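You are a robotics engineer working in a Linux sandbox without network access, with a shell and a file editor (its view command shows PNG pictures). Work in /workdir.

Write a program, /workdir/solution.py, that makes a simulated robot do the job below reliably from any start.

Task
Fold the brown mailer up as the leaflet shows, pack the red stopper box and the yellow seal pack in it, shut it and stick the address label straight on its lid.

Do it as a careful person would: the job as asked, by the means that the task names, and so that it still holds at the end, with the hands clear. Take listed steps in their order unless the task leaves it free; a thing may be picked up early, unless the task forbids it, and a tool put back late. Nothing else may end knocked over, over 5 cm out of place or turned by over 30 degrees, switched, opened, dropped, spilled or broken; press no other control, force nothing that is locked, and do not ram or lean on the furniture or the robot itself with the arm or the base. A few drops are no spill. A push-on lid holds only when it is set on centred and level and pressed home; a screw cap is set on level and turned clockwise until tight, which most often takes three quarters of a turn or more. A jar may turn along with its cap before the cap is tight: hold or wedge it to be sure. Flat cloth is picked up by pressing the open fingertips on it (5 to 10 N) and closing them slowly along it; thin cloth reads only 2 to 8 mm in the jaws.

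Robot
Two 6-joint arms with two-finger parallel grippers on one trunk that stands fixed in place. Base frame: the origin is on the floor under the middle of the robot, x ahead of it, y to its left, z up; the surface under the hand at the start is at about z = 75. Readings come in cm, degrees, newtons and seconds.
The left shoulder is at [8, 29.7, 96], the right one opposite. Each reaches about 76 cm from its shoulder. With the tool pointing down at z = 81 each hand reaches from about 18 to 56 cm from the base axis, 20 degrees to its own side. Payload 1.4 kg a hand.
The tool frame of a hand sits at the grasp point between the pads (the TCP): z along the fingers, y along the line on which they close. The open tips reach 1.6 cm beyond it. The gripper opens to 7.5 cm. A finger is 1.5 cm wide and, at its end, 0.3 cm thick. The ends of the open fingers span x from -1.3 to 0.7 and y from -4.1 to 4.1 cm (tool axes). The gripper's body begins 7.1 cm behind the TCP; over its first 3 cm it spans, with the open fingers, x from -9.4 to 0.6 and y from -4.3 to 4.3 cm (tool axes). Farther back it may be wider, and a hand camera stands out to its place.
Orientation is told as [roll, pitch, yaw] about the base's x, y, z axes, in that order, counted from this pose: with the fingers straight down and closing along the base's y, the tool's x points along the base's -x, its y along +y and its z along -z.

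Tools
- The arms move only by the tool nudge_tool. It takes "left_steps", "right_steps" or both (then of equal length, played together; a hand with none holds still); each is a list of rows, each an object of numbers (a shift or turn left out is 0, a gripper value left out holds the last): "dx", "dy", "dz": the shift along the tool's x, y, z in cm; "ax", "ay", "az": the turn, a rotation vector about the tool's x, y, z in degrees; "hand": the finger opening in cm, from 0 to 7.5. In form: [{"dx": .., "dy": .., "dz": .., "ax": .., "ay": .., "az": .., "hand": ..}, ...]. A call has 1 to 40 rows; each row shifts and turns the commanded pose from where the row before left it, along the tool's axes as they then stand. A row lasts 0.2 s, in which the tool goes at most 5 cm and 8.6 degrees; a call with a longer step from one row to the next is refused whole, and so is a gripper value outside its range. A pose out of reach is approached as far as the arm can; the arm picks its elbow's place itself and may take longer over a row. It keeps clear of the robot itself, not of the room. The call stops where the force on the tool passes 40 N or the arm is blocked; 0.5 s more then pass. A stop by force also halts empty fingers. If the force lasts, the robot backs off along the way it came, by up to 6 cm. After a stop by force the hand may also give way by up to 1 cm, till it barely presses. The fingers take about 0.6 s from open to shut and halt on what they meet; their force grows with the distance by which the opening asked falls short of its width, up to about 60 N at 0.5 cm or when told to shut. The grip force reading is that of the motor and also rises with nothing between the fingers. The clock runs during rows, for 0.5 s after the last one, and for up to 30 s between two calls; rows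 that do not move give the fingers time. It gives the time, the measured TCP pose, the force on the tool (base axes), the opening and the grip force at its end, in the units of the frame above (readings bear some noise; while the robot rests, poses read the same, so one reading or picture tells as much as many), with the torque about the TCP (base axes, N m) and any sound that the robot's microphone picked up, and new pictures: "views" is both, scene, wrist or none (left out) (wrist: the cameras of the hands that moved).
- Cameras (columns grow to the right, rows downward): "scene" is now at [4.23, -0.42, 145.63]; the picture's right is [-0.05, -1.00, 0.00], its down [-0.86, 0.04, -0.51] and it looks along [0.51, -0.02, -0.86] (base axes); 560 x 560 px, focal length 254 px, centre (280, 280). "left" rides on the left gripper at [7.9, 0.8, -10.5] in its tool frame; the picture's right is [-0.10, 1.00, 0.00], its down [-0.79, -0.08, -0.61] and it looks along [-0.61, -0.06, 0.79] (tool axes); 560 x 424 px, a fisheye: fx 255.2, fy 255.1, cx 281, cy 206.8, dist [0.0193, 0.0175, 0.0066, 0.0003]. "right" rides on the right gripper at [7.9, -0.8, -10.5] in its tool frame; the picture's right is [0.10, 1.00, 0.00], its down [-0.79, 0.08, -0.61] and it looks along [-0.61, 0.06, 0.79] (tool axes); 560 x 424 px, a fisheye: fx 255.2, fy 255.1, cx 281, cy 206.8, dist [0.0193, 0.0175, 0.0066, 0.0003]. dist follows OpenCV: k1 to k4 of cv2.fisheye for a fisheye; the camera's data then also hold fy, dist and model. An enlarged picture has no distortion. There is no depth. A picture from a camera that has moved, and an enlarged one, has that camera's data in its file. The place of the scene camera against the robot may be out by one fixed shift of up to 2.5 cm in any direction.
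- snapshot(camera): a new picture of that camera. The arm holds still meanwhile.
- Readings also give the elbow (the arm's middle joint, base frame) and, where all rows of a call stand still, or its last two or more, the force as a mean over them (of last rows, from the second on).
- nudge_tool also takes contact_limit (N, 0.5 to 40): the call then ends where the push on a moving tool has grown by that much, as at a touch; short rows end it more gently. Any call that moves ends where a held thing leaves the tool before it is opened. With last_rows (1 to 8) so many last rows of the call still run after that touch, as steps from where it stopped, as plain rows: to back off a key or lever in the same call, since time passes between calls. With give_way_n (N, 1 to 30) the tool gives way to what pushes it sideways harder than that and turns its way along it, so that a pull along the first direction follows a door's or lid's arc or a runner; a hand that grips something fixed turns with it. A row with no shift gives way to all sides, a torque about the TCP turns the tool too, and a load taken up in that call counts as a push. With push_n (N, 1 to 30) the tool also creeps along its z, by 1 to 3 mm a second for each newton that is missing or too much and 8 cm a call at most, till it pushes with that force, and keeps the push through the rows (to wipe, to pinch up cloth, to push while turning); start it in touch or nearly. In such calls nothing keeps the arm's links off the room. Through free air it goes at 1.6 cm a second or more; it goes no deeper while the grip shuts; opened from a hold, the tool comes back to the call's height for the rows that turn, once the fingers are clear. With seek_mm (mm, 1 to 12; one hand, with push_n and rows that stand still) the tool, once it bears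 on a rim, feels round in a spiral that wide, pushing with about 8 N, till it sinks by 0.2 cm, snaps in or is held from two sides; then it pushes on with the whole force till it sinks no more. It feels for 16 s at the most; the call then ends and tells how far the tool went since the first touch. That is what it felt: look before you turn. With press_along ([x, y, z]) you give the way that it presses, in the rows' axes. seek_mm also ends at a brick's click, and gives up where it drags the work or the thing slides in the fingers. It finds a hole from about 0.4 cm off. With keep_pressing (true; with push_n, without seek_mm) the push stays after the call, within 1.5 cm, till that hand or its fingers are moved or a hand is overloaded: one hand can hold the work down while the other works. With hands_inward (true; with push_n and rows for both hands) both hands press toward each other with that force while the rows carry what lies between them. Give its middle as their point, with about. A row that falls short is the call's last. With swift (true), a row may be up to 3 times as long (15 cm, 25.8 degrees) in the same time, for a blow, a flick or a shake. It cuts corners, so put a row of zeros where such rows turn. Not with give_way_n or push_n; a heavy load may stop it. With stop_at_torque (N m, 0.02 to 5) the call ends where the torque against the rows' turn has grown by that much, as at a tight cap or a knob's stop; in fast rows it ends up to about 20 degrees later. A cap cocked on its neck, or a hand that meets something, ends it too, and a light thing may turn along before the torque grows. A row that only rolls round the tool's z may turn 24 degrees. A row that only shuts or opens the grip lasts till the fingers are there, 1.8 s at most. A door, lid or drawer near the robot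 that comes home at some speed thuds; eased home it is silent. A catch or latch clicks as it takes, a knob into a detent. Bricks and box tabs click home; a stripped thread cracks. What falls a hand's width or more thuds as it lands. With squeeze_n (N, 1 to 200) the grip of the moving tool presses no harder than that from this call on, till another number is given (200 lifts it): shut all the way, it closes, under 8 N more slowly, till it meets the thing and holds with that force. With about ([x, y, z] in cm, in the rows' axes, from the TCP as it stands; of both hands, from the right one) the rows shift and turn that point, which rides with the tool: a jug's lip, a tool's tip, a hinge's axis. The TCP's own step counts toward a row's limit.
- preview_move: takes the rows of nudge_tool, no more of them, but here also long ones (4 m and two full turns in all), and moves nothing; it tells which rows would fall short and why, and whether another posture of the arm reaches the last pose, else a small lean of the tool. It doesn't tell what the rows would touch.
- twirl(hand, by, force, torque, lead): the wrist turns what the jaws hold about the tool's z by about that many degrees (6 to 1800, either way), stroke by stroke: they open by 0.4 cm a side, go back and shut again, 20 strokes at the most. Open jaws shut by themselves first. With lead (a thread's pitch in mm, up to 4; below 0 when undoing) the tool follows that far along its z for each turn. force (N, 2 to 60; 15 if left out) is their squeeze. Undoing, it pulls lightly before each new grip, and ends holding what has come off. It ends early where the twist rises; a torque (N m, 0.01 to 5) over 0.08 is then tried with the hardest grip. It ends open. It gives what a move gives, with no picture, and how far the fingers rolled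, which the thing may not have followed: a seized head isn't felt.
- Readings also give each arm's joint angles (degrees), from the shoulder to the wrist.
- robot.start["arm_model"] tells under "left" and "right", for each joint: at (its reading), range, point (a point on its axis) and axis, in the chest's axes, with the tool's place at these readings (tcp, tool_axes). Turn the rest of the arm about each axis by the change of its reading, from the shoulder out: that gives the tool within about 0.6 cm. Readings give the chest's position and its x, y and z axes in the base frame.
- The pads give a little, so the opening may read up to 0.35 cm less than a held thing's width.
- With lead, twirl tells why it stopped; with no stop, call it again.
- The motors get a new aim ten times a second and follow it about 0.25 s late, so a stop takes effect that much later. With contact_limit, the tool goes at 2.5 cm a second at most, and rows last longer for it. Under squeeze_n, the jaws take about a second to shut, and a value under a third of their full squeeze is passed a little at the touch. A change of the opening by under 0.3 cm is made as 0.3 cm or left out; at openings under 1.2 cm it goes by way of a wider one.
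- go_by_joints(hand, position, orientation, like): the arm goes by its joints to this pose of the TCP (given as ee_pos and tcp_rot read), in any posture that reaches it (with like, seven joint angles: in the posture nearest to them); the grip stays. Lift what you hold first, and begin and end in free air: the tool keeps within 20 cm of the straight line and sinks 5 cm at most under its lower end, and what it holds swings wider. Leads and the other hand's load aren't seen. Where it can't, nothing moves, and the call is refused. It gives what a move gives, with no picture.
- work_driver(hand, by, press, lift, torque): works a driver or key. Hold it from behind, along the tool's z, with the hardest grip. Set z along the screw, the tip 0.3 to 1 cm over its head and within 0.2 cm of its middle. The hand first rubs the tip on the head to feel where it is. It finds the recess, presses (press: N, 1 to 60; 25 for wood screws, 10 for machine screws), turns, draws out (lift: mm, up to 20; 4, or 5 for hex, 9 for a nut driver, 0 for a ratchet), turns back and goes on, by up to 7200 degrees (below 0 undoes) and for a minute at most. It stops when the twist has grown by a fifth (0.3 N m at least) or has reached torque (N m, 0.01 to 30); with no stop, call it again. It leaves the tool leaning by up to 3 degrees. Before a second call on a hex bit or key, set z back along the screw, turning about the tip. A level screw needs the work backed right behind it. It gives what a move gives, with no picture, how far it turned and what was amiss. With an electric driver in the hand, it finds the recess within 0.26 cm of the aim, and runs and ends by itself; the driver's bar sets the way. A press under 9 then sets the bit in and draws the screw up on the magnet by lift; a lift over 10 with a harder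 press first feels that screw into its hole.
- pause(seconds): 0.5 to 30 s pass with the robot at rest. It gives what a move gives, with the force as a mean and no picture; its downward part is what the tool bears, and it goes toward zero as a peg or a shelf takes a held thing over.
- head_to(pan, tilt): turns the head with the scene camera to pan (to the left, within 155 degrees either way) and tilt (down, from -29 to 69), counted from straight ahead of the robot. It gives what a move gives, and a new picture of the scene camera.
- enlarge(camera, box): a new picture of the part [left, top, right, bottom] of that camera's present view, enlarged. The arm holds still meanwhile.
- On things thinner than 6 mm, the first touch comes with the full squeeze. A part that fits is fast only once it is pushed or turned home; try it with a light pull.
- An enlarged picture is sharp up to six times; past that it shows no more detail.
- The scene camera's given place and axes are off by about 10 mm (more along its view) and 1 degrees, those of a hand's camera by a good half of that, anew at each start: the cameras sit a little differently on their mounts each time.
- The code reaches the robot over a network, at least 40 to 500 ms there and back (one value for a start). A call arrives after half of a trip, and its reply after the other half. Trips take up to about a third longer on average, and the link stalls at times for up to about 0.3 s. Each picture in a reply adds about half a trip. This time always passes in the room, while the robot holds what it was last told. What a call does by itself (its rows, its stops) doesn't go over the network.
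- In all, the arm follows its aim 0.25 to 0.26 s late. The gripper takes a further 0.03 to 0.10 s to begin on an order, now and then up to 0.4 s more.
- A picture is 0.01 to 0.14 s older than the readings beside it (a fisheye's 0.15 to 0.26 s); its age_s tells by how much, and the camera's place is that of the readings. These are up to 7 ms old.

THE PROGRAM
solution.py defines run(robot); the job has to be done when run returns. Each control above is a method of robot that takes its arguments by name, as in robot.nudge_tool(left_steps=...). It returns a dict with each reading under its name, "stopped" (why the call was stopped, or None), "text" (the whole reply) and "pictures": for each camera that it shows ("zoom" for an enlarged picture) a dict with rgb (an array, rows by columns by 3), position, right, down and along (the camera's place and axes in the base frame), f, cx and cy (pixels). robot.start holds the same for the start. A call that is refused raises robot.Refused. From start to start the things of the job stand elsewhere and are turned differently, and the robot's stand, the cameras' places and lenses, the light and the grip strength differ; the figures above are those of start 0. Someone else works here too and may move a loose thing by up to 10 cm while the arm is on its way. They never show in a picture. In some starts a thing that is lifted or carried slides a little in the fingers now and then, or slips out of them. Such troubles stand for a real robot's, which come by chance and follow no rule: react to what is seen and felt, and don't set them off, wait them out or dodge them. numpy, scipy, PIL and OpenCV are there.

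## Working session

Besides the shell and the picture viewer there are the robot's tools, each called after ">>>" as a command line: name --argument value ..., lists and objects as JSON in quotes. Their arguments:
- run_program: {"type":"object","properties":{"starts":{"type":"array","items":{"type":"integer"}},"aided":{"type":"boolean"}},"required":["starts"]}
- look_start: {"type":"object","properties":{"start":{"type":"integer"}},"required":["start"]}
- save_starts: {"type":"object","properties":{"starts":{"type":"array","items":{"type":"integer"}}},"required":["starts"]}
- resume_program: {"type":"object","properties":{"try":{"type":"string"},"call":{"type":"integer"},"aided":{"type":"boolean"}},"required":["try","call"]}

Start 0 reads:
time: 0.0
left_ee_pos: [30.49, 24.96, 98.96]
left_tcp_rot: [-0.2, 0.2, 0.0]
left_ft_force: [0.0, -0.5, -0.5]
left_moment: [0.0, 0.01, 0.0]
left_opening: 7.5
left_grasp_force: 0.0
left_joint angles: [9.7, 4.7, 0.0, 97.5, 78.0, 89.7, 9.7]
left_elbow: [10.1, 29.3, 122.3]
right_ee_pos: [27.04, -3.84, 99.69]
right_tcp_rot: [-0.2, 0.0, 0.1]
right_ft_force: [0.0, 0.3, -0.1]
right_moment: [-0.02, 0.0, -0.03]
right_opening: 7.5
right_grasp_force: 0.1
right_joint angles: [45.9, 21.2, 0.0, 75.6, 83.4, 90.1, 45.7]
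right_elbow: [14.01, -21.69, 120.61]
chest position: [0.0, -0.0, 95.98]
chest axes: [[1.0, 0.0, 0.0], [0.0, 1.0, 0.0], [0.0, 0.0, 1.0]]
head pan, tilt: [-2.7, 59.1]
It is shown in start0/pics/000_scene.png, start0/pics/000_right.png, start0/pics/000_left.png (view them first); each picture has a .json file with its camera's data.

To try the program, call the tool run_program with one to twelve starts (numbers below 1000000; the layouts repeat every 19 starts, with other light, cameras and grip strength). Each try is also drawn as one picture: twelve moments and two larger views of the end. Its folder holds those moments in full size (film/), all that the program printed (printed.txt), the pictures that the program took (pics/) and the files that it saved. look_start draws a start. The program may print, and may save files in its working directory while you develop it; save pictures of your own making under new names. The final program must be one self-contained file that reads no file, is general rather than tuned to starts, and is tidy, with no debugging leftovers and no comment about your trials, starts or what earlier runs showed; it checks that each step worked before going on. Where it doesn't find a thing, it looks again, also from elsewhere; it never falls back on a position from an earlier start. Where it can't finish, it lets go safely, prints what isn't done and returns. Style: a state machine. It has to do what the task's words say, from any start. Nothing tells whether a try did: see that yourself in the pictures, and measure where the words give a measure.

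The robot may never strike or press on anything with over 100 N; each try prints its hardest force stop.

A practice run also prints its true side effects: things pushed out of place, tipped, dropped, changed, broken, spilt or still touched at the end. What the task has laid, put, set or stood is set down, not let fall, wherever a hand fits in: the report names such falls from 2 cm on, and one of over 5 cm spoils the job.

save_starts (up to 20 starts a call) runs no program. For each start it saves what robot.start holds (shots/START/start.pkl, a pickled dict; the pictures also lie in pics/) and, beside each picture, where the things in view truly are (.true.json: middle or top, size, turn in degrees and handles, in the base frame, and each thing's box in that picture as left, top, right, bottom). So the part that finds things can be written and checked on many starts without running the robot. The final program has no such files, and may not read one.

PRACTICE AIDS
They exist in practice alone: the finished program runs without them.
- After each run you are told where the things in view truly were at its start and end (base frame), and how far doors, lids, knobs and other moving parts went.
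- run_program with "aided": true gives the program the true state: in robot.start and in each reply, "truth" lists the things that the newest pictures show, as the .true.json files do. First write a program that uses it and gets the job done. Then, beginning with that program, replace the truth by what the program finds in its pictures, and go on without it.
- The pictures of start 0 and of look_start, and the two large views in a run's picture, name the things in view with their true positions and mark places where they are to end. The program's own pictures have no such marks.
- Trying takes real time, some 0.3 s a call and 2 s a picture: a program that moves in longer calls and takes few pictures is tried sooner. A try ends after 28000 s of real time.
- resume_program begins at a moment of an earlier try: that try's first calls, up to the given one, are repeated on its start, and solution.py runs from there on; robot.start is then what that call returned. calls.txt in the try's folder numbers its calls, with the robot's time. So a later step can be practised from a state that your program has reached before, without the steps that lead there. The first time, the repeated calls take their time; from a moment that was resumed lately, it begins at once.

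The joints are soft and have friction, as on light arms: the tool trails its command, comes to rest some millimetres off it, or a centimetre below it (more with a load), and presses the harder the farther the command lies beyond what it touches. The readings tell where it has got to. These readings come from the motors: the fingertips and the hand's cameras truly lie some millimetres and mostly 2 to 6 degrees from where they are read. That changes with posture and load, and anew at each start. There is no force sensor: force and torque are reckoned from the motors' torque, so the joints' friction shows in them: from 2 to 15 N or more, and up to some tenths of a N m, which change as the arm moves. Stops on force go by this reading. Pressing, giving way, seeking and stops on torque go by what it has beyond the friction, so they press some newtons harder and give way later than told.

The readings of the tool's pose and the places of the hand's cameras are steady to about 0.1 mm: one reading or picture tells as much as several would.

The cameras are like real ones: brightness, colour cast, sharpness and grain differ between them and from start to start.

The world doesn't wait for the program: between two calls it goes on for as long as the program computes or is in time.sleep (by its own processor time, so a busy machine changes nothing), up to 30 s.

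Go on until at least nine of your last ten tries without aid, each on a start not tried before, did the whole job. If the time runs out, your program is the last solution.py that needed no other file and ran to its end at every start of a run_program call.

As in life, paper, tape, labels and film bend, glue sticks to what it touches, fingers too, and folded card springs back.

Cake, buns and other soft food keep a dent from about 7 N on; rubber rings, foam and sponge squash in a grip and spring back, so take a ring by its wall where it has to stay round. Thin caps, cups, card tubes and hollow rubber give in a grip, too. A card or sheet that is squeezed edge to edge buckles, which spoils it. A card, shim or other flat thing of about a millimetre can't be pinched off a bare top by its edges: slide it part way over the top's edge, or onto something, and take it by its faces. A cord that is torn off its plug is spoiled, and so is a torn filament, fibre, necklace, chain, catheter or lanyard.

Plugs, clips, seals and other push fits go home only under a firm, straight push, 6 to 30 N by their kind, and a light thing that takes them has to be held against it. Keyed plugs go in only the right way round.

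```bash
cd /workdir; ls -laR . | head -50; for f in start0/pics/*.json; do echo $f; cat $f; echo; done; nproc; free -g; python3 -V
```

```text
.:
total 16
drwxr-xr-x  4 agent agent 4096 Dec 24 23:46 .
drwxr-xr-x 22 root  root  4096 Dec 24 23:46 ..
drwxr-xr-x  2 agent agent 4096 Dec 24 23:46 pics
drwxr-xr-x  3 agent agent 4096 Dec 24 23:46 start0

./pics:
total 8
drwxr-xr-x 2 agent agent 4096 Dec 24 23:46 .
drwxr-xr-x 4 agent agent 4096 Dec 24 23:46 ..

./start0:
total 12
drwxr-xr-x 3 agent agent 4096 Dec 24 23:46 .
drwxr-xr-x 4 agent agent 4096 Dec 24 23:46 ..
drwxr-xr-x 2 agent agent 4096 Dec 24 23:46 pics

./start0/pics:
total 1032
drwxr-xr-x 2 agent agent   4096 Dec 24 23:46 .
drwxr-xr-x 3 agent agent   4096 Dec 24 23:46 ..
-rw-r--r-- 1 agent agent    272 Jan  1  1970 000_left.json
-rw-r--r-- 1 agent agent 295366 Jan  1  1970 000_left.png
-rw-r--r-- 1 agent agent    271 Jan  1  1970 000_right.json
-rw-r--r-- 1 agent agent 349494 Jan  1  1970 000_right.png
-rw-r--r-- 1 agent agent    196 Jan  1  1970 000_scene.json
-rw-r--r-- 1 agent agent 382010 Jan  1  1970 000_scene.png
start0/pics/000_left.json
{"position": [22.55, 25.87, 109.47], "right": [0.0966, 0.9953, -0.0027], "down": [0.7891, -0.0749, 0.6096], "along": [0.6066, -0.061, -0.7927], "f": 255.2, "cx": 281.0, "cy": 206.8, "fy": 255.1, "dist": [0.0193, 0.0175, 0.0066, 0.0003], "model": "fisheye", "age_s": 0.238}
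start0/pics/000_right.json
{"position": [19.19, -4.56, 110.25], "right": [-0.1003, 0.995, -0.0023], "down": [0.7864, 0.0807, 0.6125], "along": [0.6095, 0.0597, -0.7905], "f": 255.2, "cx": 281.0, "cy": 206.8, "fy": 255.1, "dist": [0.0193, 0.0175, 0.0066, 0.0003], "model": "fisheye", "age_s": 0.166}
start0/pics/000_scene.json
{"position": [4.23, -0.42, 145.63], "right": [-0.0476, -0.9989, 0.0], "down": [-0.8567, 0.0408, -0.5143], "along": [0.5137, -0.0245, -0.8576], "f": 253.5, "cx": 280.0, "cy": 280.0, "age_s": 0.034}
2
               total        used        free      shared  buff/cache   available
Mem:               3           0           3           0           0           3
Swap:              0           0           0
Python 3.13.15
```

View /workdir/start0/pics/000_scene.png

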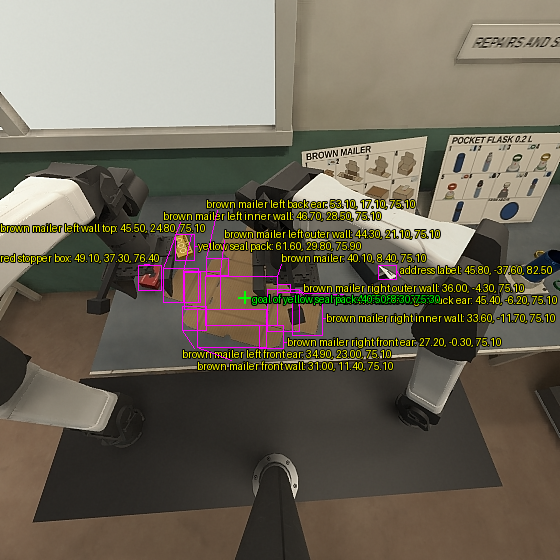

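View /workdir/start0/pics/000_right.png

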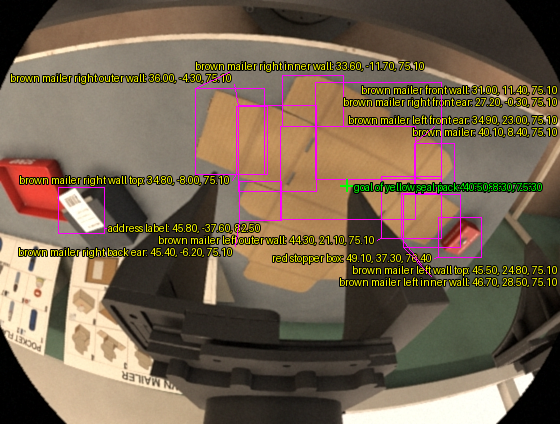

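View /workdir/start0/pics/000_left.png

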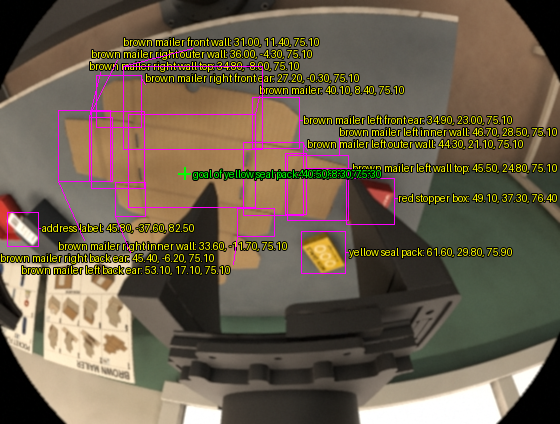

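>>> save_starts --starts '[0,1,2,3,4,5,6,7,8,9,10,11,12,13,14,15,16,17,18]'

```text
shots/0: start.pkl, pics/000_scene.true.json, pics/000_right.true.json, pics/000_left.true.json
shots/1: start.pkl, pics/000_scene.true.json, pics/000_right.true.json, pics/000_left.true.json
shots/2: start.pkl, pics/000_scene.true.json, pics/000_right.true.json, pics/000_left.true.json
shots/3: start.pkl, pics/000_scene.true.json, pics/000_right.true.json, pics/000_left.true.json
shots/4: start.pkl, pics/000_scene.true.json, pics/000_right.true.json, pics/000_left.true.json
shots/5: start.pkl, pics/000_scene.true.json, pics/000_right.true.json, pics/000_left.true.json
shots/6: start.pkl, pics/000_scene.true.json, pics/000_right.true.json, pics/000_left.true.json
shots/7: start.pkl, pics/000_scene.true.json, pics/000_right.true.json, pics/000_left.true.json
shots/8: start.pkl, pics/000_scene.true.json, pics/000_right.true.json, pics/000_left.true.json
shots/9: start.pkl, pics/000_scene.true.json, pics/000_right.true.json, pics/000_left.true.json
shots/10: start.pkl, pics/000_scene.true.json, pics/000_right.true.json, pics/000_left.true.json
shots/11: start.pkl, pics/000_scene.true.json, pics/000_right.true.json, pics/000_left.true.json
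shots/12: start.pkl, pics/000_scene.true.json, pics/000_right.true.json, pics/000_left.true.json
shots/13: start.pkl, pics/000_scene.true.json, pics/000_right.true.json, pics/000_left.true.json
shots/14: start.pkl, pics/000_scene.true.json, pics/000_right.true.json, pics/000_left.true.json
shots/15: start.pkl, pics/000_scene.true.json, pics/000_right.true.json, pics/000_left.true.json
shots/16: start.pkl, pics/000_scene.true.json, pics/000_right.true.json, pics/000_left.true.json
shots/17: start.pkl, pics/000_scene.true.json, pics/000_right.true.json, pics/000_left.true.json
shots/18: start.pkl, pics/000_scene.true.json, pics/000_right.true.json, pics/000_left.true.json
```

```bash
cd /workdir; ls -R shots/0; python3 -c "
import json
for c in ['scene','left','right']:
    d=json.load(open(f'shots/0/pics/000_{c}.true.json'))
    print(c, type(d))
    for x in (d if isinstance(d,list) else d.items()): print(x)
import pickle
s=pickle.load(open('shots/0/start.pkl','rb'))
for k,v in s.items():
    if k=='pictures': print({a:{k:(x if k!='rgb' else x.shape) for k,x in b.items()} for a,b in v.items()})
    else: print(k,v)
"; pip list 2>/dev/null
```

```text
shots/0:
pics
start.pkl

shots/0/pics:
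000_left.json
000_left.png
000_left.true.json
000_right.json
000_right.png
000_right.true.json
000_scene.json
000_scene.png
000_scene.true.json
scene <class 'dict'>
('time_s', 0.0)
('things', [{'name': 'brown mailer', 'centre': [40.1, 8.4, 75.1], 'size': [19.6, 12.3, 0.3], 'yaw': -108.0, 'tilt': 0, 'foot_top_z': [75.0, 75.3], 'box': [205, 276, 277, 325]}, {'name': 'red stopper box', 'centre': [49.1, 37.3, 76.4], 'size': [7.5, 5.6, 2.8], 'yaw': -15.0, 'tilt': 0, 'foot_top_z': [75.0, 77.8], 'box': [138, 265, 161, 290]}, {'name': 'brown mailer inside', 'top': [40.5, 8.3, 75.3], 'size': [15.2, 9.6], 'yaw': -108.0}, {'name': 'yellow seal pack', 'centre': [61.6, 29.8, 75.9], 'size': [9.5, 5.2, 1.8], 'yaw': -156.0, 'tilt': 0, 'foot_top_z': [75.0, 76.8], 'box': [175, 234, 194, 260]}, {'name': 'address label', 'centre': [45.8, -37.6, 82.5], 'size': [6.0, 8.5, 0.0], 'yaw': -66.0, 'tilt': 0, 'foot_top_z': [82.4, 82.6], 'box': [378, 265, 396, 279]}, {'name': 'brown mailer left front ear', 'centre': [34.9, 23.0, 75.1], 'handles': [[35.9, 25.0, 75.1]], 'moves': 'turns', 'axis': [0.95, -0.31, 0.0], 'pivot': [33.8, 20.4, 75.1], 'now': -0.0, 'shut_open': [90.0, 0.0], 'box': [182, 306, 206, 330]}, {'name': 'brown mailer right front ear', 'centre': [27.2, -0.3, 75.1], 'handles': [[26.9, -2.5, 75.1]], 'moves': 'turns', 'axis': [-0.95, 0.31, 0.0], 'pivot': [27.9, 2.4, 75.1], 'now': -0.0, 'shut_open': [90.0, 0.0], 'box': [259, 325, 283, 348]}, {'name': 'brown mailer right wall top', 'centre': [34.8, -8.0, 75.1], 'moves': 'turns', 'axis': [-0.95, 0.31, 0.0], 'pivot': [34.9, -7.7, 75.1], 'now': 0.0, 'shut_open': [90.0, 0.0]}, {'name': 'brown mailer right outer wall', 'centre': [36.0, -4.3, 75.1], 'moves': 'turns', 'axis': [-0.95, 0.31, 0.0], 'pivot': [37.1, -1.0, 75.1], 'now': 0.0, 'shut_open':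 [90.0, 0.0], 'box': [267, 289, 299, 331]}, {'name': 'brown mailer right inner wall', 'centre': [33.6, -11.7, 75.1], 'handles': [[32.7, -14.3, 75.1]], 'moves': 'turns', 'axis': [-0.95, 0.31, 0.0], 'pivot': [34.7, -8.3, 75.1], 'now': 0.0, 'shut_open': [90.0, 0.0], 'box': [292, 296, 322, 335]}, {'name': 'brown mailer front wall', 'centre': [31.0, 11.4, 75.1], 'moves': 'turns', 'axis': [0.31, 0.95, 0.0], 'pivot': [34.3, 10.3, 75.1], 'now': 0.0, 'shut_open': [90.0, 0.0], 'box': [197, 309, 266, 347]}, {'name': 'brown mailer left outer wall', 'centre': [44.3, 21.1, 75.1], 'moves': 'turns', 'axis': [0.95, -0.31, 0.0], 'pivot': [43.2, 17.7, 75.1], 'now': 0.0, 'shut_open': [90.0, 0.0], 'box': [184, 271, 220, 309]}, {'name': 'brown mailer left wall top', 'centre': [45.5, 24.8, 75.1], 'moves': 'turns', 'axis': [0.95, -0.31, 0.0], 'pivot': [45.4, 24.5, 75.1], 'now': 0.0, 'shut_open': [90.0, 0.0], 'box': [183, 272, 200, 302]}, {'name': 'brown mailer left inner wall', 'centre': [46.7, 28.5, 75.1], 'handles': [[47.6, 31.1, 75.1]], 'moves': 'turns', 'axis': [0.95, -0.31, 0.0], 'pivot': [45.6, 25.1, 75.1], 'now': 0.0, 'shut_open': [90.0, 0.0], 'box': [163, 268, 198, 302]}, {'name': 'brown mailer right back ear', 'centre': [45.4, -6.2, 75.1], 'handles': [[44.4, -8.2, 75.1]], 'moves': 'turns', 'axis': [-0.95, 0.31, 0.0], 'pivot': [46.5, -3.7, 75.1], 'now': 0.0, 'shut_open': [90.0, 0.0], 'box': [277, 284, 290, 292]}, {'name': 'brown mailer left back ear', 'centre': [53.1, 17.1, 75.1], 'handles': [[53.4, 19.3, 75.1]], 'moves': 'turns', 'axis': [0.95, -0.31, 0.0], 'pivot': [52.4, 14.4, 75.1], 'now': 0.0, 'shut_open': [90.0, 0.0], 'box': [206, 258, 228, 275]}])
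left <class 'dict'>
('time_s', 0.0)
('things', [{'name': 'brown mailer', 'centre': [40.1, 8.4, 75.1], 'size': [19.6, 12.3, 0.3], 'yaw': -108.0, 'tilt': 0, 'foot_top_z': [75.0, 75.3], 'box': [128, 114, 255, 207]}, {'name': 'red stopper box', 'centre': [49.1, 37.3, 76.4], 'size': [7.5, 5.6, 2.8], 'yaw': -15.0, 'tilt': 0, 'foot_top_z': [75.0, 77.8], 'box': [346, 178, 394, 224]}, {'name': 'brown mailer inside', 'top': [40.5, 8.3, 75.3], 'size': [15.2, 9.6], 'yaw': -108.0}, {'name': 'yellow seal pack', 'centre': [61.6, 29.8, 75.9], 'size': [9.5, 5.2, 1.8], 'yaw': -156.0, 'tilt': 0, 'foot_top_z': [75.0, 76.8], 'box': [301, 231, 345, 273]}, {'name': 'address label', 'centre': [45.8, -37.6, 82.5], 'size': [6.0, 8.5, 0.0], 'yaw': -66.0, 'tilt': 0, 'foot_top_z': [82.4, 82.6], 'box': [7, 212, 38, 246]}, {'name': 'brown mailer left front ear', 'centre': [34.9, 23.0, 75.1], 'handles': [[35.9, 25.0, 75.1]], 'moves': 'turns', 'axis': [0.95, -0.31, 0.0], 'pivot': [33.8, 20.4, 75.1], 'now': -0.0, 'shut_open': [90.0, 0.0], 'box': [252, 97, 299, 148]}, {'name': 'brown mailer right front ear', 'centre': [27.2, -0.3, 75.1], 'handles': [[26.9, -2.5, 75.1]], 'moves': 'turns', 'axis': [-0.95, 0.31, 0.0], 'pivot': [27.9, 2.4, 75.1], 'now': -0.0, 'shut_open': [90.0, 0.0], 'box': [96, 75, 141, 127]}, {'name': 'brown mailer right wall top', 'centre': [34.8, -8.0, 75.1], 'moves': 'turns', 'axis': [-0.95, 0.31, 0.0], 'pivot': [34.9, -7.7, 75.1], 'now': 0.0, 'shut_open': [90.0, 0.0], 'box': [89, 117, 112, 181]}, {'name': 'brown mailer right outer wall', 'centre': [36.0, -4.3, 75.1], 'moves': 'turns', 'axis': [-0.95, 0.31, 0.0], 'pivot': [37.1, -1.0, 75.1], 'now': 0.0, 'shut_open': [90.0, 0.0], 'box': [91, 111, 144, 188]}, {'name': 'brown mailer right inner wall', 'centre': [33.6, -11.7, 75.1], 'handles':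 [[32.7, -14.3, 75.1]], 'moves': 'turns', 'axis': [-0.95, 0.31, 0.0], 'pivot': [34.7, -8.3, 75.1], 'now': 0.0, 'shut_open': [90.0, 0.0], 'box': [58, 110, 110, 181]}, {'name': 'brown mailer front wall', 'centre': [31.0, 11.4, 75.1], 'moves': 'turns', 'axis': [0.31, 0.95, 0.0], 'pivot': [34.3, 10.3, 75.1], 'now': 0.0, 'shut_open': [90.0, 0.0], 'box': [123, 66, 262, 149]}, {'name': 'brown mailer left outer wall', 'centre': [44.3, 21.1, 75.1], 'moves': 'turns', 'axis': [0.95, -0.31, 0.0], 'pivot': [43.2, 17.7, 75.1], 'now': 0.0, 'shut_open': [90.0, 0.0], 'box': [243, 142, 303, 215]}, {'name': 'brown mailer left wall top', 'centre': [45.5, 24.8, 75.1], 'moves': 'turns', 'axis': [0.95, -0.31, 0.0], 'pivot': [45.4, 24.5, 75.1], 'now': 0.0, 'shut_open': [90.0, 0.0], 'box': [285, 153, 306, 214]}, {'name': 'brown mailer left inner wall', 'centre': [46.7, 28.5, 75.1], 'handles': [[47.6, 31.1, 75.1]], 'moves': 'turns', 'axis': [0.95, -0.31, 0.0], 'pivot': [45.6, 25.1, 75.1], 'now': 0.0, 'shut_open': [90.0, 0.0], 'box': [287, 155, 348, 220]}, {'name': 'brown mailer right back ear', 'centre': [45.4, -6.2, 75.1], 'handles': [[44.4, -8.2, 75.1]], 'moves': 'turns', 'axis': [-0.95, 0.31, 0.0], 'pivot': [46.5, -3.7, 75.1], 'now': 0.0, 'shut_open': [90.0, 0.0], 'box': [115, 182, 145, 216]}, {'name': 'brown mailer left back ear', 'centre': [53.1, 17.1, 75.1], 'handles': [[53.4, 19.3, 75.1]], 'moves': 'turns', 'axis': [0.95, -0.31, 0.0], 'pivot': [52.4, 14.4, 75.1], 'now': 0.0, 'shut_open': [90.0, 0.0], 'box': [237, 208, 274, 236]}])
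right <class 'dict'>
('time_s', 0.0)
('things', [{'name': 'brown mailer', 'centre': [40.1, 8.4, 75.1], 'size': [19.6, 12.3, 0.3], 'yaw': -108.0, 'tilt': 0, 'foot_top_z': [75.0, 75.3], 'box': [280, 126, 415, 219]}, {'name': 'red stopper box', 'centre': [49.1, 37.3, 76.4], 'size': [7.5, 5.6, 2.8], 'yaw': -15.0, 'tilt': 0, 'foot_top_z': [75.0, 77.8], 'box': [438, 217, 481, 257]}, {'name': 'brown mailer inside', 'top': [40.5, 8.3, 75.3], 'size': [15.2, 9.6], 'yaw': -108.0}, {'name': 'yellow seal pack', 'centre': [61.6, 29.8, 75.9], 'size': [9.5, 5.2, 1.8], 'yaw': -156.0, 'tilt': 0, 'foot_top_z': [75.0, 76.8]}, {'name': 'address label', 'centre': [45.8, -37.6, 82.5], 'size': [6.0, 8.5, 0.0], 'yaw': -66.0, 'tilt': 0, 'foot_top_z': [82.4, 82.6], 'box': [58, 187, 104, 233]}, {'name': 'brown mailer left front ear', 'centre': [34.9, 23.0, 75.1], 'handles': [[35.9, 25.0, 75.1]], 'moves': 'turns', 'axis': [0.95, -0.31, 0.0], 'pivot': [33.8, 20.4, 75.1], 'now': -0.0, 'shut_open': [90.0, 0.0], 'box': [414, 143, 454, 188]}, {'name': 'brown mailer right front ear', 'centre': [27.2, -0.3, 75.1], 'handles': [[26.9, -2.5, 75.1]], 'moves': 'turns', 'axis': [-0.95, 0.31, 0.0], 'pivot': [27.9, 2.4, 75.1], 'now': -0.0, 'shut_open': [90.0, 0.0], 'box': [282, 75, 343, 126]}, {'name': 'brown mailer right wall top', 'centre': [34.8, -8.0, 75.1], 'moves': 'turns', 'axis': [-0.95, 0.31, 0.0], 'pivot': [34.9, -7.7, 75.1], 'now': 0.0, 'shut_open': [90.0, 0.0], 'box': [236, 106, 267, 174]}, {'name': 'brown mailer right outer wall', 'centre': [36.0, -4.3, 75.1], 'moves': 'turns', 'axis': [-0.95, 0.31, 0.0], 'pivot': [37.1, -1.0, 75.1], 'now': 0.0, 'shut_open': [90.0, 0.0], 'box': [238, 105, 316, 191]}, {'name': 'brown mailer right inner wall', 'centre': [33.6, -11.7, 75.1], 'handles': [[32.7, -14.3, 75.1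]], 'moves': 'turns', 'axis': [-0.95, 0.31, 0.0], 'pivot': [34.7, -8.3, 75.1], 'now': 0.0, 'shut_open': [90.0, 0.0], 'box': [195, 88, 264, 174]}, {'name': 'brown mailer front wall', 'centre': [31.0, 11.4, 75.1], 'moves': 'turns', 'axis': [0.31, 0.95, 0.0], 'pivot': [34.3, 10.3, 75.1], 'now': 0.0, 'shut_open': [90.0, 0.0], 'box': [315, 82, 441, 179]}, {'name': 'brown mailer left outer wall', 'centre': [44.3, 21.1, 75.1], 'moves': 'turns', 'axis': [0.95, -0.31, 0.0], 'pivot': [43.2, 17.7, 75.1], 'now': 0.0, 'shut_open': [90.0, 0.0], 'box': [381, 176, 441, 238]}, {'name': 'brown mailer left wall top', 'centre': [45.5, 24.8, 75.1], 'moves': 'turns', 'axis': [0.95, -0.31, 0.0], 'pivot': [45.4, 24.5, 75.1], 'now': 0.0, 'shut_open': [90.0, 0.0], 'box': [401, 193, 441, 238]}, {'name': 'brown mailer left inner wall', 'centre': [46.7, 28.5, 75.1], 'handles': [[47.6, 31.1, 75.1]], 'moves': 'turns', 'axis': [0.95, -0.31, 0.0], 'pivot': [45.6, 25.1, 75.1], 'now': 0.0, 'shut_open': [90.0, 0.0], 'box': [403, 194, 460, 247]}, {'name': 'brown mailer right back ear', 'centre': [45.4, -6.2, 75.1], 'handles': [[44.4, -8.2, 75.1]], 'moves': 'turns', 'axis': [-0.95, 0.31, 0.0], 'pivot': [46.5, -3.7, 75.1], 'now': 0.0, 'shut_open': [90.0, 0.0], 'box': [239, 181, 281, 220]}, {'name': 'brown mailer left back ear', 'centre': [53.1, 17.1, 75.1], 'handles': [[53.4, 19.3, 75.1]], 'moves': 'turns', 'axis': [0.95, -0.31, 0.0], 'pivot': [52.4, 14.4, 75.1], 'now': 0.0, 'shut_open': [90.0, 0.0]}])
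stopped None
text time: 0.0
left_ee_pos: [30.49, 24.96, 98.96]
left_tcp_rot: [-0.2, 0.2, 0.0]
left_ft_force: [0.0, -0.5, -0.5]
left_moment: [0.0, 0.01, 0.0]
left_opening: 7.5
left_grasp_force: 0.0
left_joint angles: [9.7, 4.7, 0.0, 97.5, 78.0, 89.7, 9.7]
left_elbow: [10.1, 29.3, 122.3]
right_ee_pos: [27.04, -3.84, 99.69]
right_tcp_rot: [-0.2, 0.0, 0.1]
right_ft_force: [0.0, 0.3, -0.1]
right_moment: [-0.02, 0.0, -0.03]
right_opening: 7.5
right_grasp_force: 0.1
right_joint angles: [45.9, 21.2, 0.0, 75.6, 83.4, 90.1, 45.7]
right_elbow: [14.01, -21.69, 120.61]
chest position: [0.0, -0.0, 95.98]
chest axes: [[1.0, 0.0, 0.0], [0.0, 1.0, 0.0], [0.0, 0.0, 1.0]]
head pan, tilt: [-2.7, 59.1]
time 0.0
left_ee_pos [30.49, 24.96, 98.96]
left_tcp_rot [-0.2, 0.2, 0.0]
left_ft_force [0.0, -0.5, -0.5]
left_moment [0.0, 0.01, 0.0]
left_opening 7.5
left_grasp_force 0.0
left_joint angles [9.7, 4.7, 0.0, 97.5, 78.0, 89.7, 9.7]
left_elbow [10.1, 29.3, 122.3]
right_ee_pos [27.04, -3.84, 99.69]
right_tcp_rot [-0.2, 0.0, 0.1]
right_ft_force [0.0, 0.3, -0.1]
right_moment [-0.02, 0.0, -0.03]
right_opening 7.5
right_grasp_force 0.1
right_joint angles [45.9, 21.2, 0.0, 75.6, 83.4, 90.1, 45.7]
right_elbow [14.01, -21.69, 120.61]
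chest position [0.0, -0.0, 95.98]
chest axes [[1.0, 0.0, 0.0], [0.0, 1.0, 0.0], [0.0, 0.0, 1.0]]
head pan, tilt [-2.7, 59.1]
{'scene': {'position': array([  4.23,  -0.42, 145.63]), 'right': array([-0.0476, -0.9989,  0.    ]), 'down': array([-0.8567,  0.0408, -0.5143]), 'along': array([ 0.5137, -0.0245, -0.8576]), 'f': 253.5, 'cx': 280.0, 'cy': 280.0, 'age_s': 0.034, 'rgb': (560, 560, 3)}, 'right': {'position': array([ 19.19,  -4.56, 110.25]), 'right': array([-0.1003,  0.995 , -0.0023]), 'down': array([0.7864, 0.0807, 0.6125]), 'along': array([ 0.6095,  0.0597, -0.7905]), 'f': 255.2, 'cx': 281.0, 'cy': 206.8, 'fy': 255.1, 'dist': array([0.0193, 0.0175, 0.0066, 0.0003]), 'model': 'fisheye', 'age_s': 0.166, 'rgb': (424, 560, 3)}, 'left': {'position': array([ 22.55,  25.87, 109.47]), 'right': array([ 0.0966,  0.9953, -0.0027]), 'down': array([ 0.7891, -0.0749,  0.6096]), 'along': array([ 0.6066, -0.061 , -0.7927]), 'f': 255.2, 'cx': 281.0, 'cy': 206.8, 'fy': 255.1, 'dist': array([0.0193, 0.0175, 0.0066, 0.0003]), 'model': 'fisheye', 'age_s': 0.238, 'rgb': (424, 560, 3)}}
arm_model {'left': {'at': [9.73, 4.74, 0.0, 97.47, 77.98, 89.73, 9.74], 'range': [[-148.0, 173.0], [-88.0, 118.0], [0.0, 0.0], [2.0, 175.0], [-88.0, 88.0], [2.0, 178.0], [-118.0, 118.0]], 'point': [[6.0, 30.0, -4.09], [7.97, 29.66, 0.0], [7.97, 29.66, 0.0], [10.12, 29.29, 26.31], [34.97, 25.03, 26.99], [38.84, 24.37, 19.58], [34.93, 25.02, 16.06]], 'axis': [[0.0, 0.0, -1.0], [0.1689, 0.9856, 0.0], [0.0, 0.0, 0.0], [0.1689, 0.9856, 0.0], [0.1689, 0.9856, 0.0], [0.9856, -0.1689, -0.0035], [0.0042, 0.0041, 1.0]], 'slides': [False, False, False, False, False, False, False], 'tcp': [30.48, 24.97, 2.98], 'tool_axes': [[-1.0, -0.0002, 0.0042], [-0.0002, 1.0, -0.0041], [-0.0042, -0.0041, -1.0]]}, 'right': {'at': [45.87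, 21.18, 0.0, 75.55, 83.43, 90.13, 45.74], 'range': [[-148.0, 173.0], [-88.0, 118.0], [0.0, 0.0], [2.0, 175.0], [-88.0, 88.0], [2.0, 178.0], [-118.0, 118.0]], 'point': [[6.0, -30.0, -4.09], [7.39, -28.56, 0.0], [7.39, -28.56, 0.0], [14.03, -21.72, 24.62], [31.46, -3.75, 27.71], [34.2, -0.93, 20.29], [31.45, -3.78, 16.78]], 'axis': [[0.0, 0.0, 1.0], [-0.7178, 0.6963, 0.0], [0.0, 0.0, 0.0], [-0.7178, 0.6963, 0.0], [-0.7178, 0.6963, 0.0], [-0.6962, -0.7178, 0.0028], [-0.0003, -0.0036, -1.0]], 'slides': [False, False, False, False, False, False, False], 'tcp': [27.04, -3.83, 3.68], 'tool_axes': [[-1.0, -0.0024, 0.0003], [-0.0024, 1.0, -0.0036], [-0.0003, -0.0036, -1.0]]}}
```

```bash
cd /workdir; python3 -c "
import json,pickle,numpy as np
for s in range(19):
    th={}
    for c in ['scene','left','right']:
        for t in json.load(open(f'shots/{s}/pics/000_{c}.true.json'))['things']: th[t['name']]=t
    st=pickle.load(open(f'shots/{s}/start.pkl','rb'))
    print(s,st['left_ee_pos'],st['right_ee_pos'],st['head pan, tilt'], st['chest position'])
    for n,t in th.items():
        if 'size' in t: print('    ',n,t.get('centre',t.get('top')),t['size'],t['yaw'],t.get('tilt'))
    print('     parts',[ (n[13:]) for n,t in th.items() if 'size' not in t and ('lid' in n or 'flap' in n or 'back wall' in n)])
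from PIL import Image
ims=[Image.open(f'shots/{s}/pics/000_scene.png') for s in range(19)]
for k in range(2):
  W=Image.new('RGB',(1680,1260))
  for i,im in enumerate(ims[k*9:k*9+9]): W.paste(im.crop((0,60,560,480)),((i%3)*560,(i//3)*420))
  W.save(f'/tmp/m{k}.png')
"; python3 -c "import cv2,scipy,numpy;print(cv2.__version__,scipy.__version__,numpy.__version__)"; python3 -c "import mujoco"; python3 -c "import matplotlib"; which gcc g++
```

```text
0 [30.49, 24.96, 98.96] [27.04, -3.84, 99.69] [-2.7, 59.1] [0.0, -0.0, 95.98]
     brown mailer [40.1, 8.4, 75.1] [19.6, 12.3, 0.3] -108.0 0
     red stopper box [49.1, 37.3, 76.4] [7.5, 5.6, 2.8] -15.0 0
     brown mailer inside [40.5, 8.3, 75.3] [15.2, 9.6] -108.0 None
     yellow seal pack [61.6, 29.8, 75.9] [9.5, 5.2, 1.8] -156.0 0
     address label [45.8, -37.6, 82.5] [6.0, 8.5, 0.0] -66.0 0
     parts []
1 [20.26, 52.06, 96.66] [26.84, -5.05, 96.42] [10.7, 54.4] [0.0, -0.01, 96.01]
     brown mailer [42.8, 10.3, 75.1] [19.6, 12.3, 0.3] -58.0 0
     red stopper box [39.3, 44.2, 76.4] [7.5, 5.6, 2.8] 102.0 0
     brown mailer inside [43.1, 10.5, 75.3] [15.2, 9.6] -58.0 None
     yellow seal pack [56.3, 44.5, 75.9] [9.5, 5.2, 1.8] 173.0 0
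     address label [57.1, -29.1, 82.5] [6.0, 8.5, 0.0] -114.0 0
     parts ['back wall']
2 [29.28, 16.27, 99.26] [26.59, -6.5, 96.44] [-0.7, 62.9] [-0.01, -0.01, 96.01]
     brown mailer [41.4, 2.8, 75.1] [19.6, 12.3, 0.3] -109.0 0
     red stopper box [23.8, 29.3, 76.4] [7.5, 5.6, 2.8] -47.0 0
     brown mailer inside [41.8, 2.7, 75.3] [15.2, 9.6] -109.0 None
     yellow seal pack [39.1, 32.8, 75.9] [9.5, 5.2, 1.8] -15.0 0
     address label [33.8, -35.4, 82.5] [6.0, 8.5, 0.0] -60.0 0
     parts ['back wall']
3 [29.44, 15.53, 103.02] [32.29, -8.51, 96.42] [2.9, 59.2] [0.0, 0.01, 95.99]
     brown mailer [44.3, 1.6, 75.1] [19.6, 12.3, 0.3] 158.0 0
     red stopper box [55.6, 21.3, 76.4] [7.5, 5.6, 2.8] -169.0 0
     brown mailer inside [44.1, 1.2, 75.3] [15.2, 9.6] 158.0 None
     yellow seal pack [39.7, 36.7, 75.9] [9.5, 5.2, 1.8] 28.0 0
     address label [55.5, -36.0, 82.5] [6.0, 8.5, 0.0] -112.0 0
     parts ['right lid wing', 'back wall', 'lid', 'tuck flap', 'left lid wing']
4 [30.2, 25.19, 99.0] [32.43, -8.28, 96.4] [13.1, 57.8] [-0.0, -0.01, 96.0]
     brown mailer [43.2, 5.2, 75.1] [19.6, 12.3, 0.3] -97.0 0
     red stopper box [40.1, 37.0, 76.4] [7.5, 5.6, 2.8] -24.0 0
     brown mailer inside [43.6, 5.2, 75.3] [15.2, 9.6] -97.0 None
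     yellow seal pack [55.2, 39.0, 75.9] [9.5, 5.2, 1.8] 68.0 0
     address label [57.6, -19.5, 82.5] [6.0, 8.5, 0.0] -125.0 0
     parts ['back wall']
5 [31.37, 11.87, 96.47] [30.03, -14.37, 100.45] [-4.7, 66.2] [0.01, -0.01, 96.02]
     brown mailer [26.0, -8.1, 75.1] [19.6, 12.3, 0.3] -108.0 0
     red stopper box [47.2, 12.9, 76.4] [7.5, 5.6, 2.8] -14.0 0
     brown mailer inside [26.3, -8.2, 75.3] [15.2, 9.6] -108.0 None
     yellow seal pack [35.5, 28.3, 75.9] [9.5, 5.2, 1.8] -163.0 0
     address label [40.5, -40.8, 82.5] [6.0, 8.5, 0.0] -73.0 0
     parts ['back wall', 'lid', 'right lid wing']
6 [32.99, 21.79, 96.48] [26.8, -5.17, 96.43] [8.9, 62.2] [0.02, 0.01, 95.99]
     brown mailer [38.5, 2.6, 75.1] [19.6, 12.3, 0.3] -85.0 0
     red stopper box [20.7, 21.5, 76.4] [7.5, 5.6, 2.8] 98.0 0
     brown mailer inside [38.9, 2.6, 75.3] [15.2, 9.6] -85.0 None
     yellow seal pack [52.5, 33.0, 75.9] [9.5, 5.2, 1.8] 44.0 0
     address label [51.2, -23.1, 82.5] [6.0, 8.5, 0.0] -101.0 0
     parts []
7 [29.32, 15.91, 101.02] [30.99, -12.59, 96.47] [-5.3, 60.7] [0.01, 0.0, 96.0]
     brown mailer [35.5, -0.3, 75.1] [19.6, 12.3, 0.3] -110.0 0
     red stopper box [31.4, 26.4, 76.4] [7.5, 5.6, 2.8] -50.0 0
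     brown mailer inside [35.8, -0.4, 75.3] [15.2, 9.6] -110.0 None
     yellow seal pack [64.3, 23.8, 75.9] [9.5, 5.2, 1.8] 73.0 0
     address label [50.8, -41.9, 82.5] [6.0, 8.5, 0.0] -82.0 0
     parts ['back wall', 'right lid wing']
8 [30.65, 13.01, 96.52] [30.66, -12.99, 96.43] [-6.3, 52.4] [-0.0, -0.0, 96.0]
     brown mailer [43.3, -5.8, 75.1] [19.6, 12.3, 0.3] -43.0 0
     red stopper box [46.4, 30.1, 76.4] [7.5, 5.6, 2.8] -48.0 0
     brown mailer inside [43.6, -5.5, 75.3] [15.2, 9.6] -43.0 None
     yellow seal pack [63.4, 29.9, 75.9] [9.5, 5.2, 1.8] -147.0 0
     address label [45.5, -36.3, 82.5] [6.0, 8.5, 0.0] -79.0 0
     parts ['left lid wing', 'back wall', 'lid']
9 [25.25, 47.59, 96.39] [32.25, -8.71, 96.42] [-9.1, 61.5] [0.02, -0.01, 95.99]
     brown mailer [35.9, -0.1, 75.1] [19.6, 12.3, 0.3] -85.0 0
     red stopper box [49.5, 30.2, 76.4] [7.5, 5.6, 2.8] 166.0 0
     brown mailer inside [36.3, 0.0, 75.3] [15.2, 9.6] -85.0 None
     yellow seal pack [71.4, 25.8, 75.9] [9.5, 5.2, 1.8] 138.0 0
     address label [41.0, -39.5, 82.5] [6.0, 8.5, 0.0] -91.0 0
     parts ['back wall', 'right lid wing']
10 [26.96, 4.65, 96.57] [30.13, -14.56, 96.46] [-12.3, 59.4] [-0.02, 0.0, 95.99]
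     brown mailer [37.4, -9.9, 75.1] [19.6, 12.3, 0.3] -82.0 0
     red stopper box [47.5, 13.5, 76.4] [7.5, 5.6, 2.8] 151.0 0
     brown mailer inside [37.8, -9.9, 75.3] [15.2, 9.6] -82.0 None
     yellow seal pack [43.4, 25.2, 75.9] [9.5, 5.2, 1.8] 5.0 0
     address label [46.9, -43.0, 82.5] [6.0, 8.5, 0.0] -115.0 0
     parts ['back wall']
11 [30.53, 25.35, 96.54] [26.78, -5.34, 96.44] [-3.5, 59.3] [0.0, -0.0, 96.01]
     brown mailer [33.3, 12.1, 75.1] [19.6, 12.3, 0.3] -96.0 0
     red stopper box [69.1, 27.0, 76.4] [7.5, 5.6, 2.8] -125.0 0
     brown mailer inside [33.7, 12.0, 75.3] [15.2, 9.6] -96.0 None
     yellow seal pack [51.8, 33.5, 75.9] [9.5, 5.2, 1.8] 13.0 0
     address label [38.4, -38.3, 82.5] [6.0, 8.5, 0.0] -67.0 0
     parts []
12 [26.26, 7.64, 99.37] [30.07, -13.93, 96.47] [-2.9, 58.1] [-0.01, 0.0, 96.01]
     brown mailer [43.9, -4.7, 75.1] [19.6, 12.3, 0.3] 141.0 0
     red stopper box [39.8, 24.2, 76.4] [7.5, 5.6, 2.8] 167.0 0
     brown mailer inside [43.7, -5.0, 75.3] [15.2, 9.6] 141.0 None
     yellow seal pack [62.0, 17.2, 75.9] [9.5, 5.2, 1.8] -81.0 0
     address label [50.8, -35.2, 82.5] [6.0, 8.5, 0.0] -81.0 0
     parts ['lid', 'right lid wing', 'back wall', 'tuck flap', 'left lid wing']
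13 [29.76, 26.0, 101.38] [26.95, -3.7, 96.5] [12.7, 61.1] [-0.01, -0.0, 96.01]
     brown mailer [26.3, -0.2, 75.1] [19.6, 12.3, 0.3] -84.0 0
     red stopper box [43.3, 37.6, 76.4] [7.5, 5.6, 2.8] 179.0 0
     brown mailer inside [26.7, -0.2, 75.3] [15.2, 9.6] -84.0 None
     yellow seal pack [24.1, 38.3, 75.9] [9.5, 5.2, 1.8] 120.0 0
     address label [48.8, -22.5, 82.5] [6.0, 8.5, 0.0] -100.0 0
     parts ['back wall']
14 [34.82, 18.63, 96.47] [31.14, -11.98, 96.49] [3.8, 63.3] [-0.01, 0.01, 95.99]
     brown mailer [29.6, -0.4, 75.1] [19.6, 12.3, 0.3] -97.0 0
     red stopper box [35.9, 31.1, 76.4] [7.5, 5.6, 2.8] 163.0 0
     brown mailer inside [29.9, -0.5, 75.3] [15.2, 9.6] -97.0 None
     yellow seal pack [49.7, 22.2, 75.9] [9.5, 5.2, 1.8] 112.0 0
     address label [53.0, -27.5, 82.5] [6.0, 8.5, 0.0] -96.0 0
     parts ['back wall']
15 [27.03, 28.85, 101.61] [27.14, 2.63, 96.38] [11.3, 60.9] [-0.01, 0.01, 96.01]
     brown mailer [39.4, 16.7, 75.1] [19.6, 12.3, 0.3] -61.0 0
     red stopper box [24.4, 46.2, 76.4] [7.5, 5.6, 2.8] 148.0 0
     brown mailer inside [39.7, 16.9, 75.3] [15.2, 9.6] -61.0 None
     yellow seal pack [50.8, 46.7, 75.9] [9.5, 5.2, 1.8] -82.0 0
     address label [36.4, -29.4, 82.5] [6.0, 8.5, 0.0] -95.0 0
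     parts ['back wall']
16 [30.15, 14.12, 96.5] [30.31, -13.57, 96.53] [-5.9, 57.9] [-0.0, 0.01, 95.99]
     brown mailer [43.1, -3.4, 75.1] [19.6, 12.3, 0.3] -90.0 0
     red stopper box [47.7, 32.6, 76.4] [7.5, 5.6, 2.8] -5.0 0
     brown mailer inside [43.5, -3.4, 75.3] [15.2, 9.6] -90.0 None
     yellow seal pack [66.2, 35.9, 75.9] [9.5, 5.2, 1.8] 152.0 0
     address label [50.5, -35.8, 82.5] [6.0, 8.5, 0.0] -76.0 0
     parts []
17 [35.12, 18.11, 96.52] [34.94, -18.25, 96.42] [-3.4, 54.8] [-0.01, -0.01, 95.98]
     brown mailer [41.4, -2.8, 75.1] [19.6, 12.3, 0.3] -81.0 0
     red stopper box [53.2, 23.1, 76.4] [7.5, 5.6, 2.8] -175.0 0
     brown mailer inside [41.8, -2.7, 75.3] [15.2, 9.6] -81.0 None
     yellow seal pack [75.7, 12.2, 75.9] [9.5, 5.2, 1.8] -44.0 0
     address label [59.4, -33.2, 82.5] [6.0, 8.5, 0.0] -107.0 0
     parts []
18 [27.09, 44.96, 96.52] [34.94, -18.58, 96.47] [-10.3, 65.6] [0.02, -0.0, 96.0]
     brown mailer [41.5, -6.9, 75.1] [19.6, 12.3, 0.3] -79.0 0
     red stopper box [58.0, 17.6, 76.4] [7.5, 5.6, 2.8] -168.0 0
     brown mailer inside [41.9, -6.8, 75.3] [15.2, 9.6] -79.0 None
     yellow seal pack [47.1, 26.1, 75.9] [9.5, 5.2, 1.8] -67.0 0
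     address label [41.7, -41.3, 82.5] [6.0, 8.5, 0.0] -105.0 0
     label feeder [45.6, -42.4, 78.7] [12.0, 11.8, 7.5] -105.0 0
     parts ['back wall', 'right lid wing']
4.12.0 1.16.1 2.3.5Traceback (most recent call last):
  File "<string>", line 1, in <module>
    import matplotlib
ModuleNotFoundError: No module named 'matplotlib'
which: no gcc in (/usr/local/sbin:/usr/local/bin:/usr/sbin:/usr/bin:/sbin:/bin)
which: no g++ in (/usr/local/sbin:/usr/local/bin:/usr/sbin:/usr/bin:/sbin:/bin)
```

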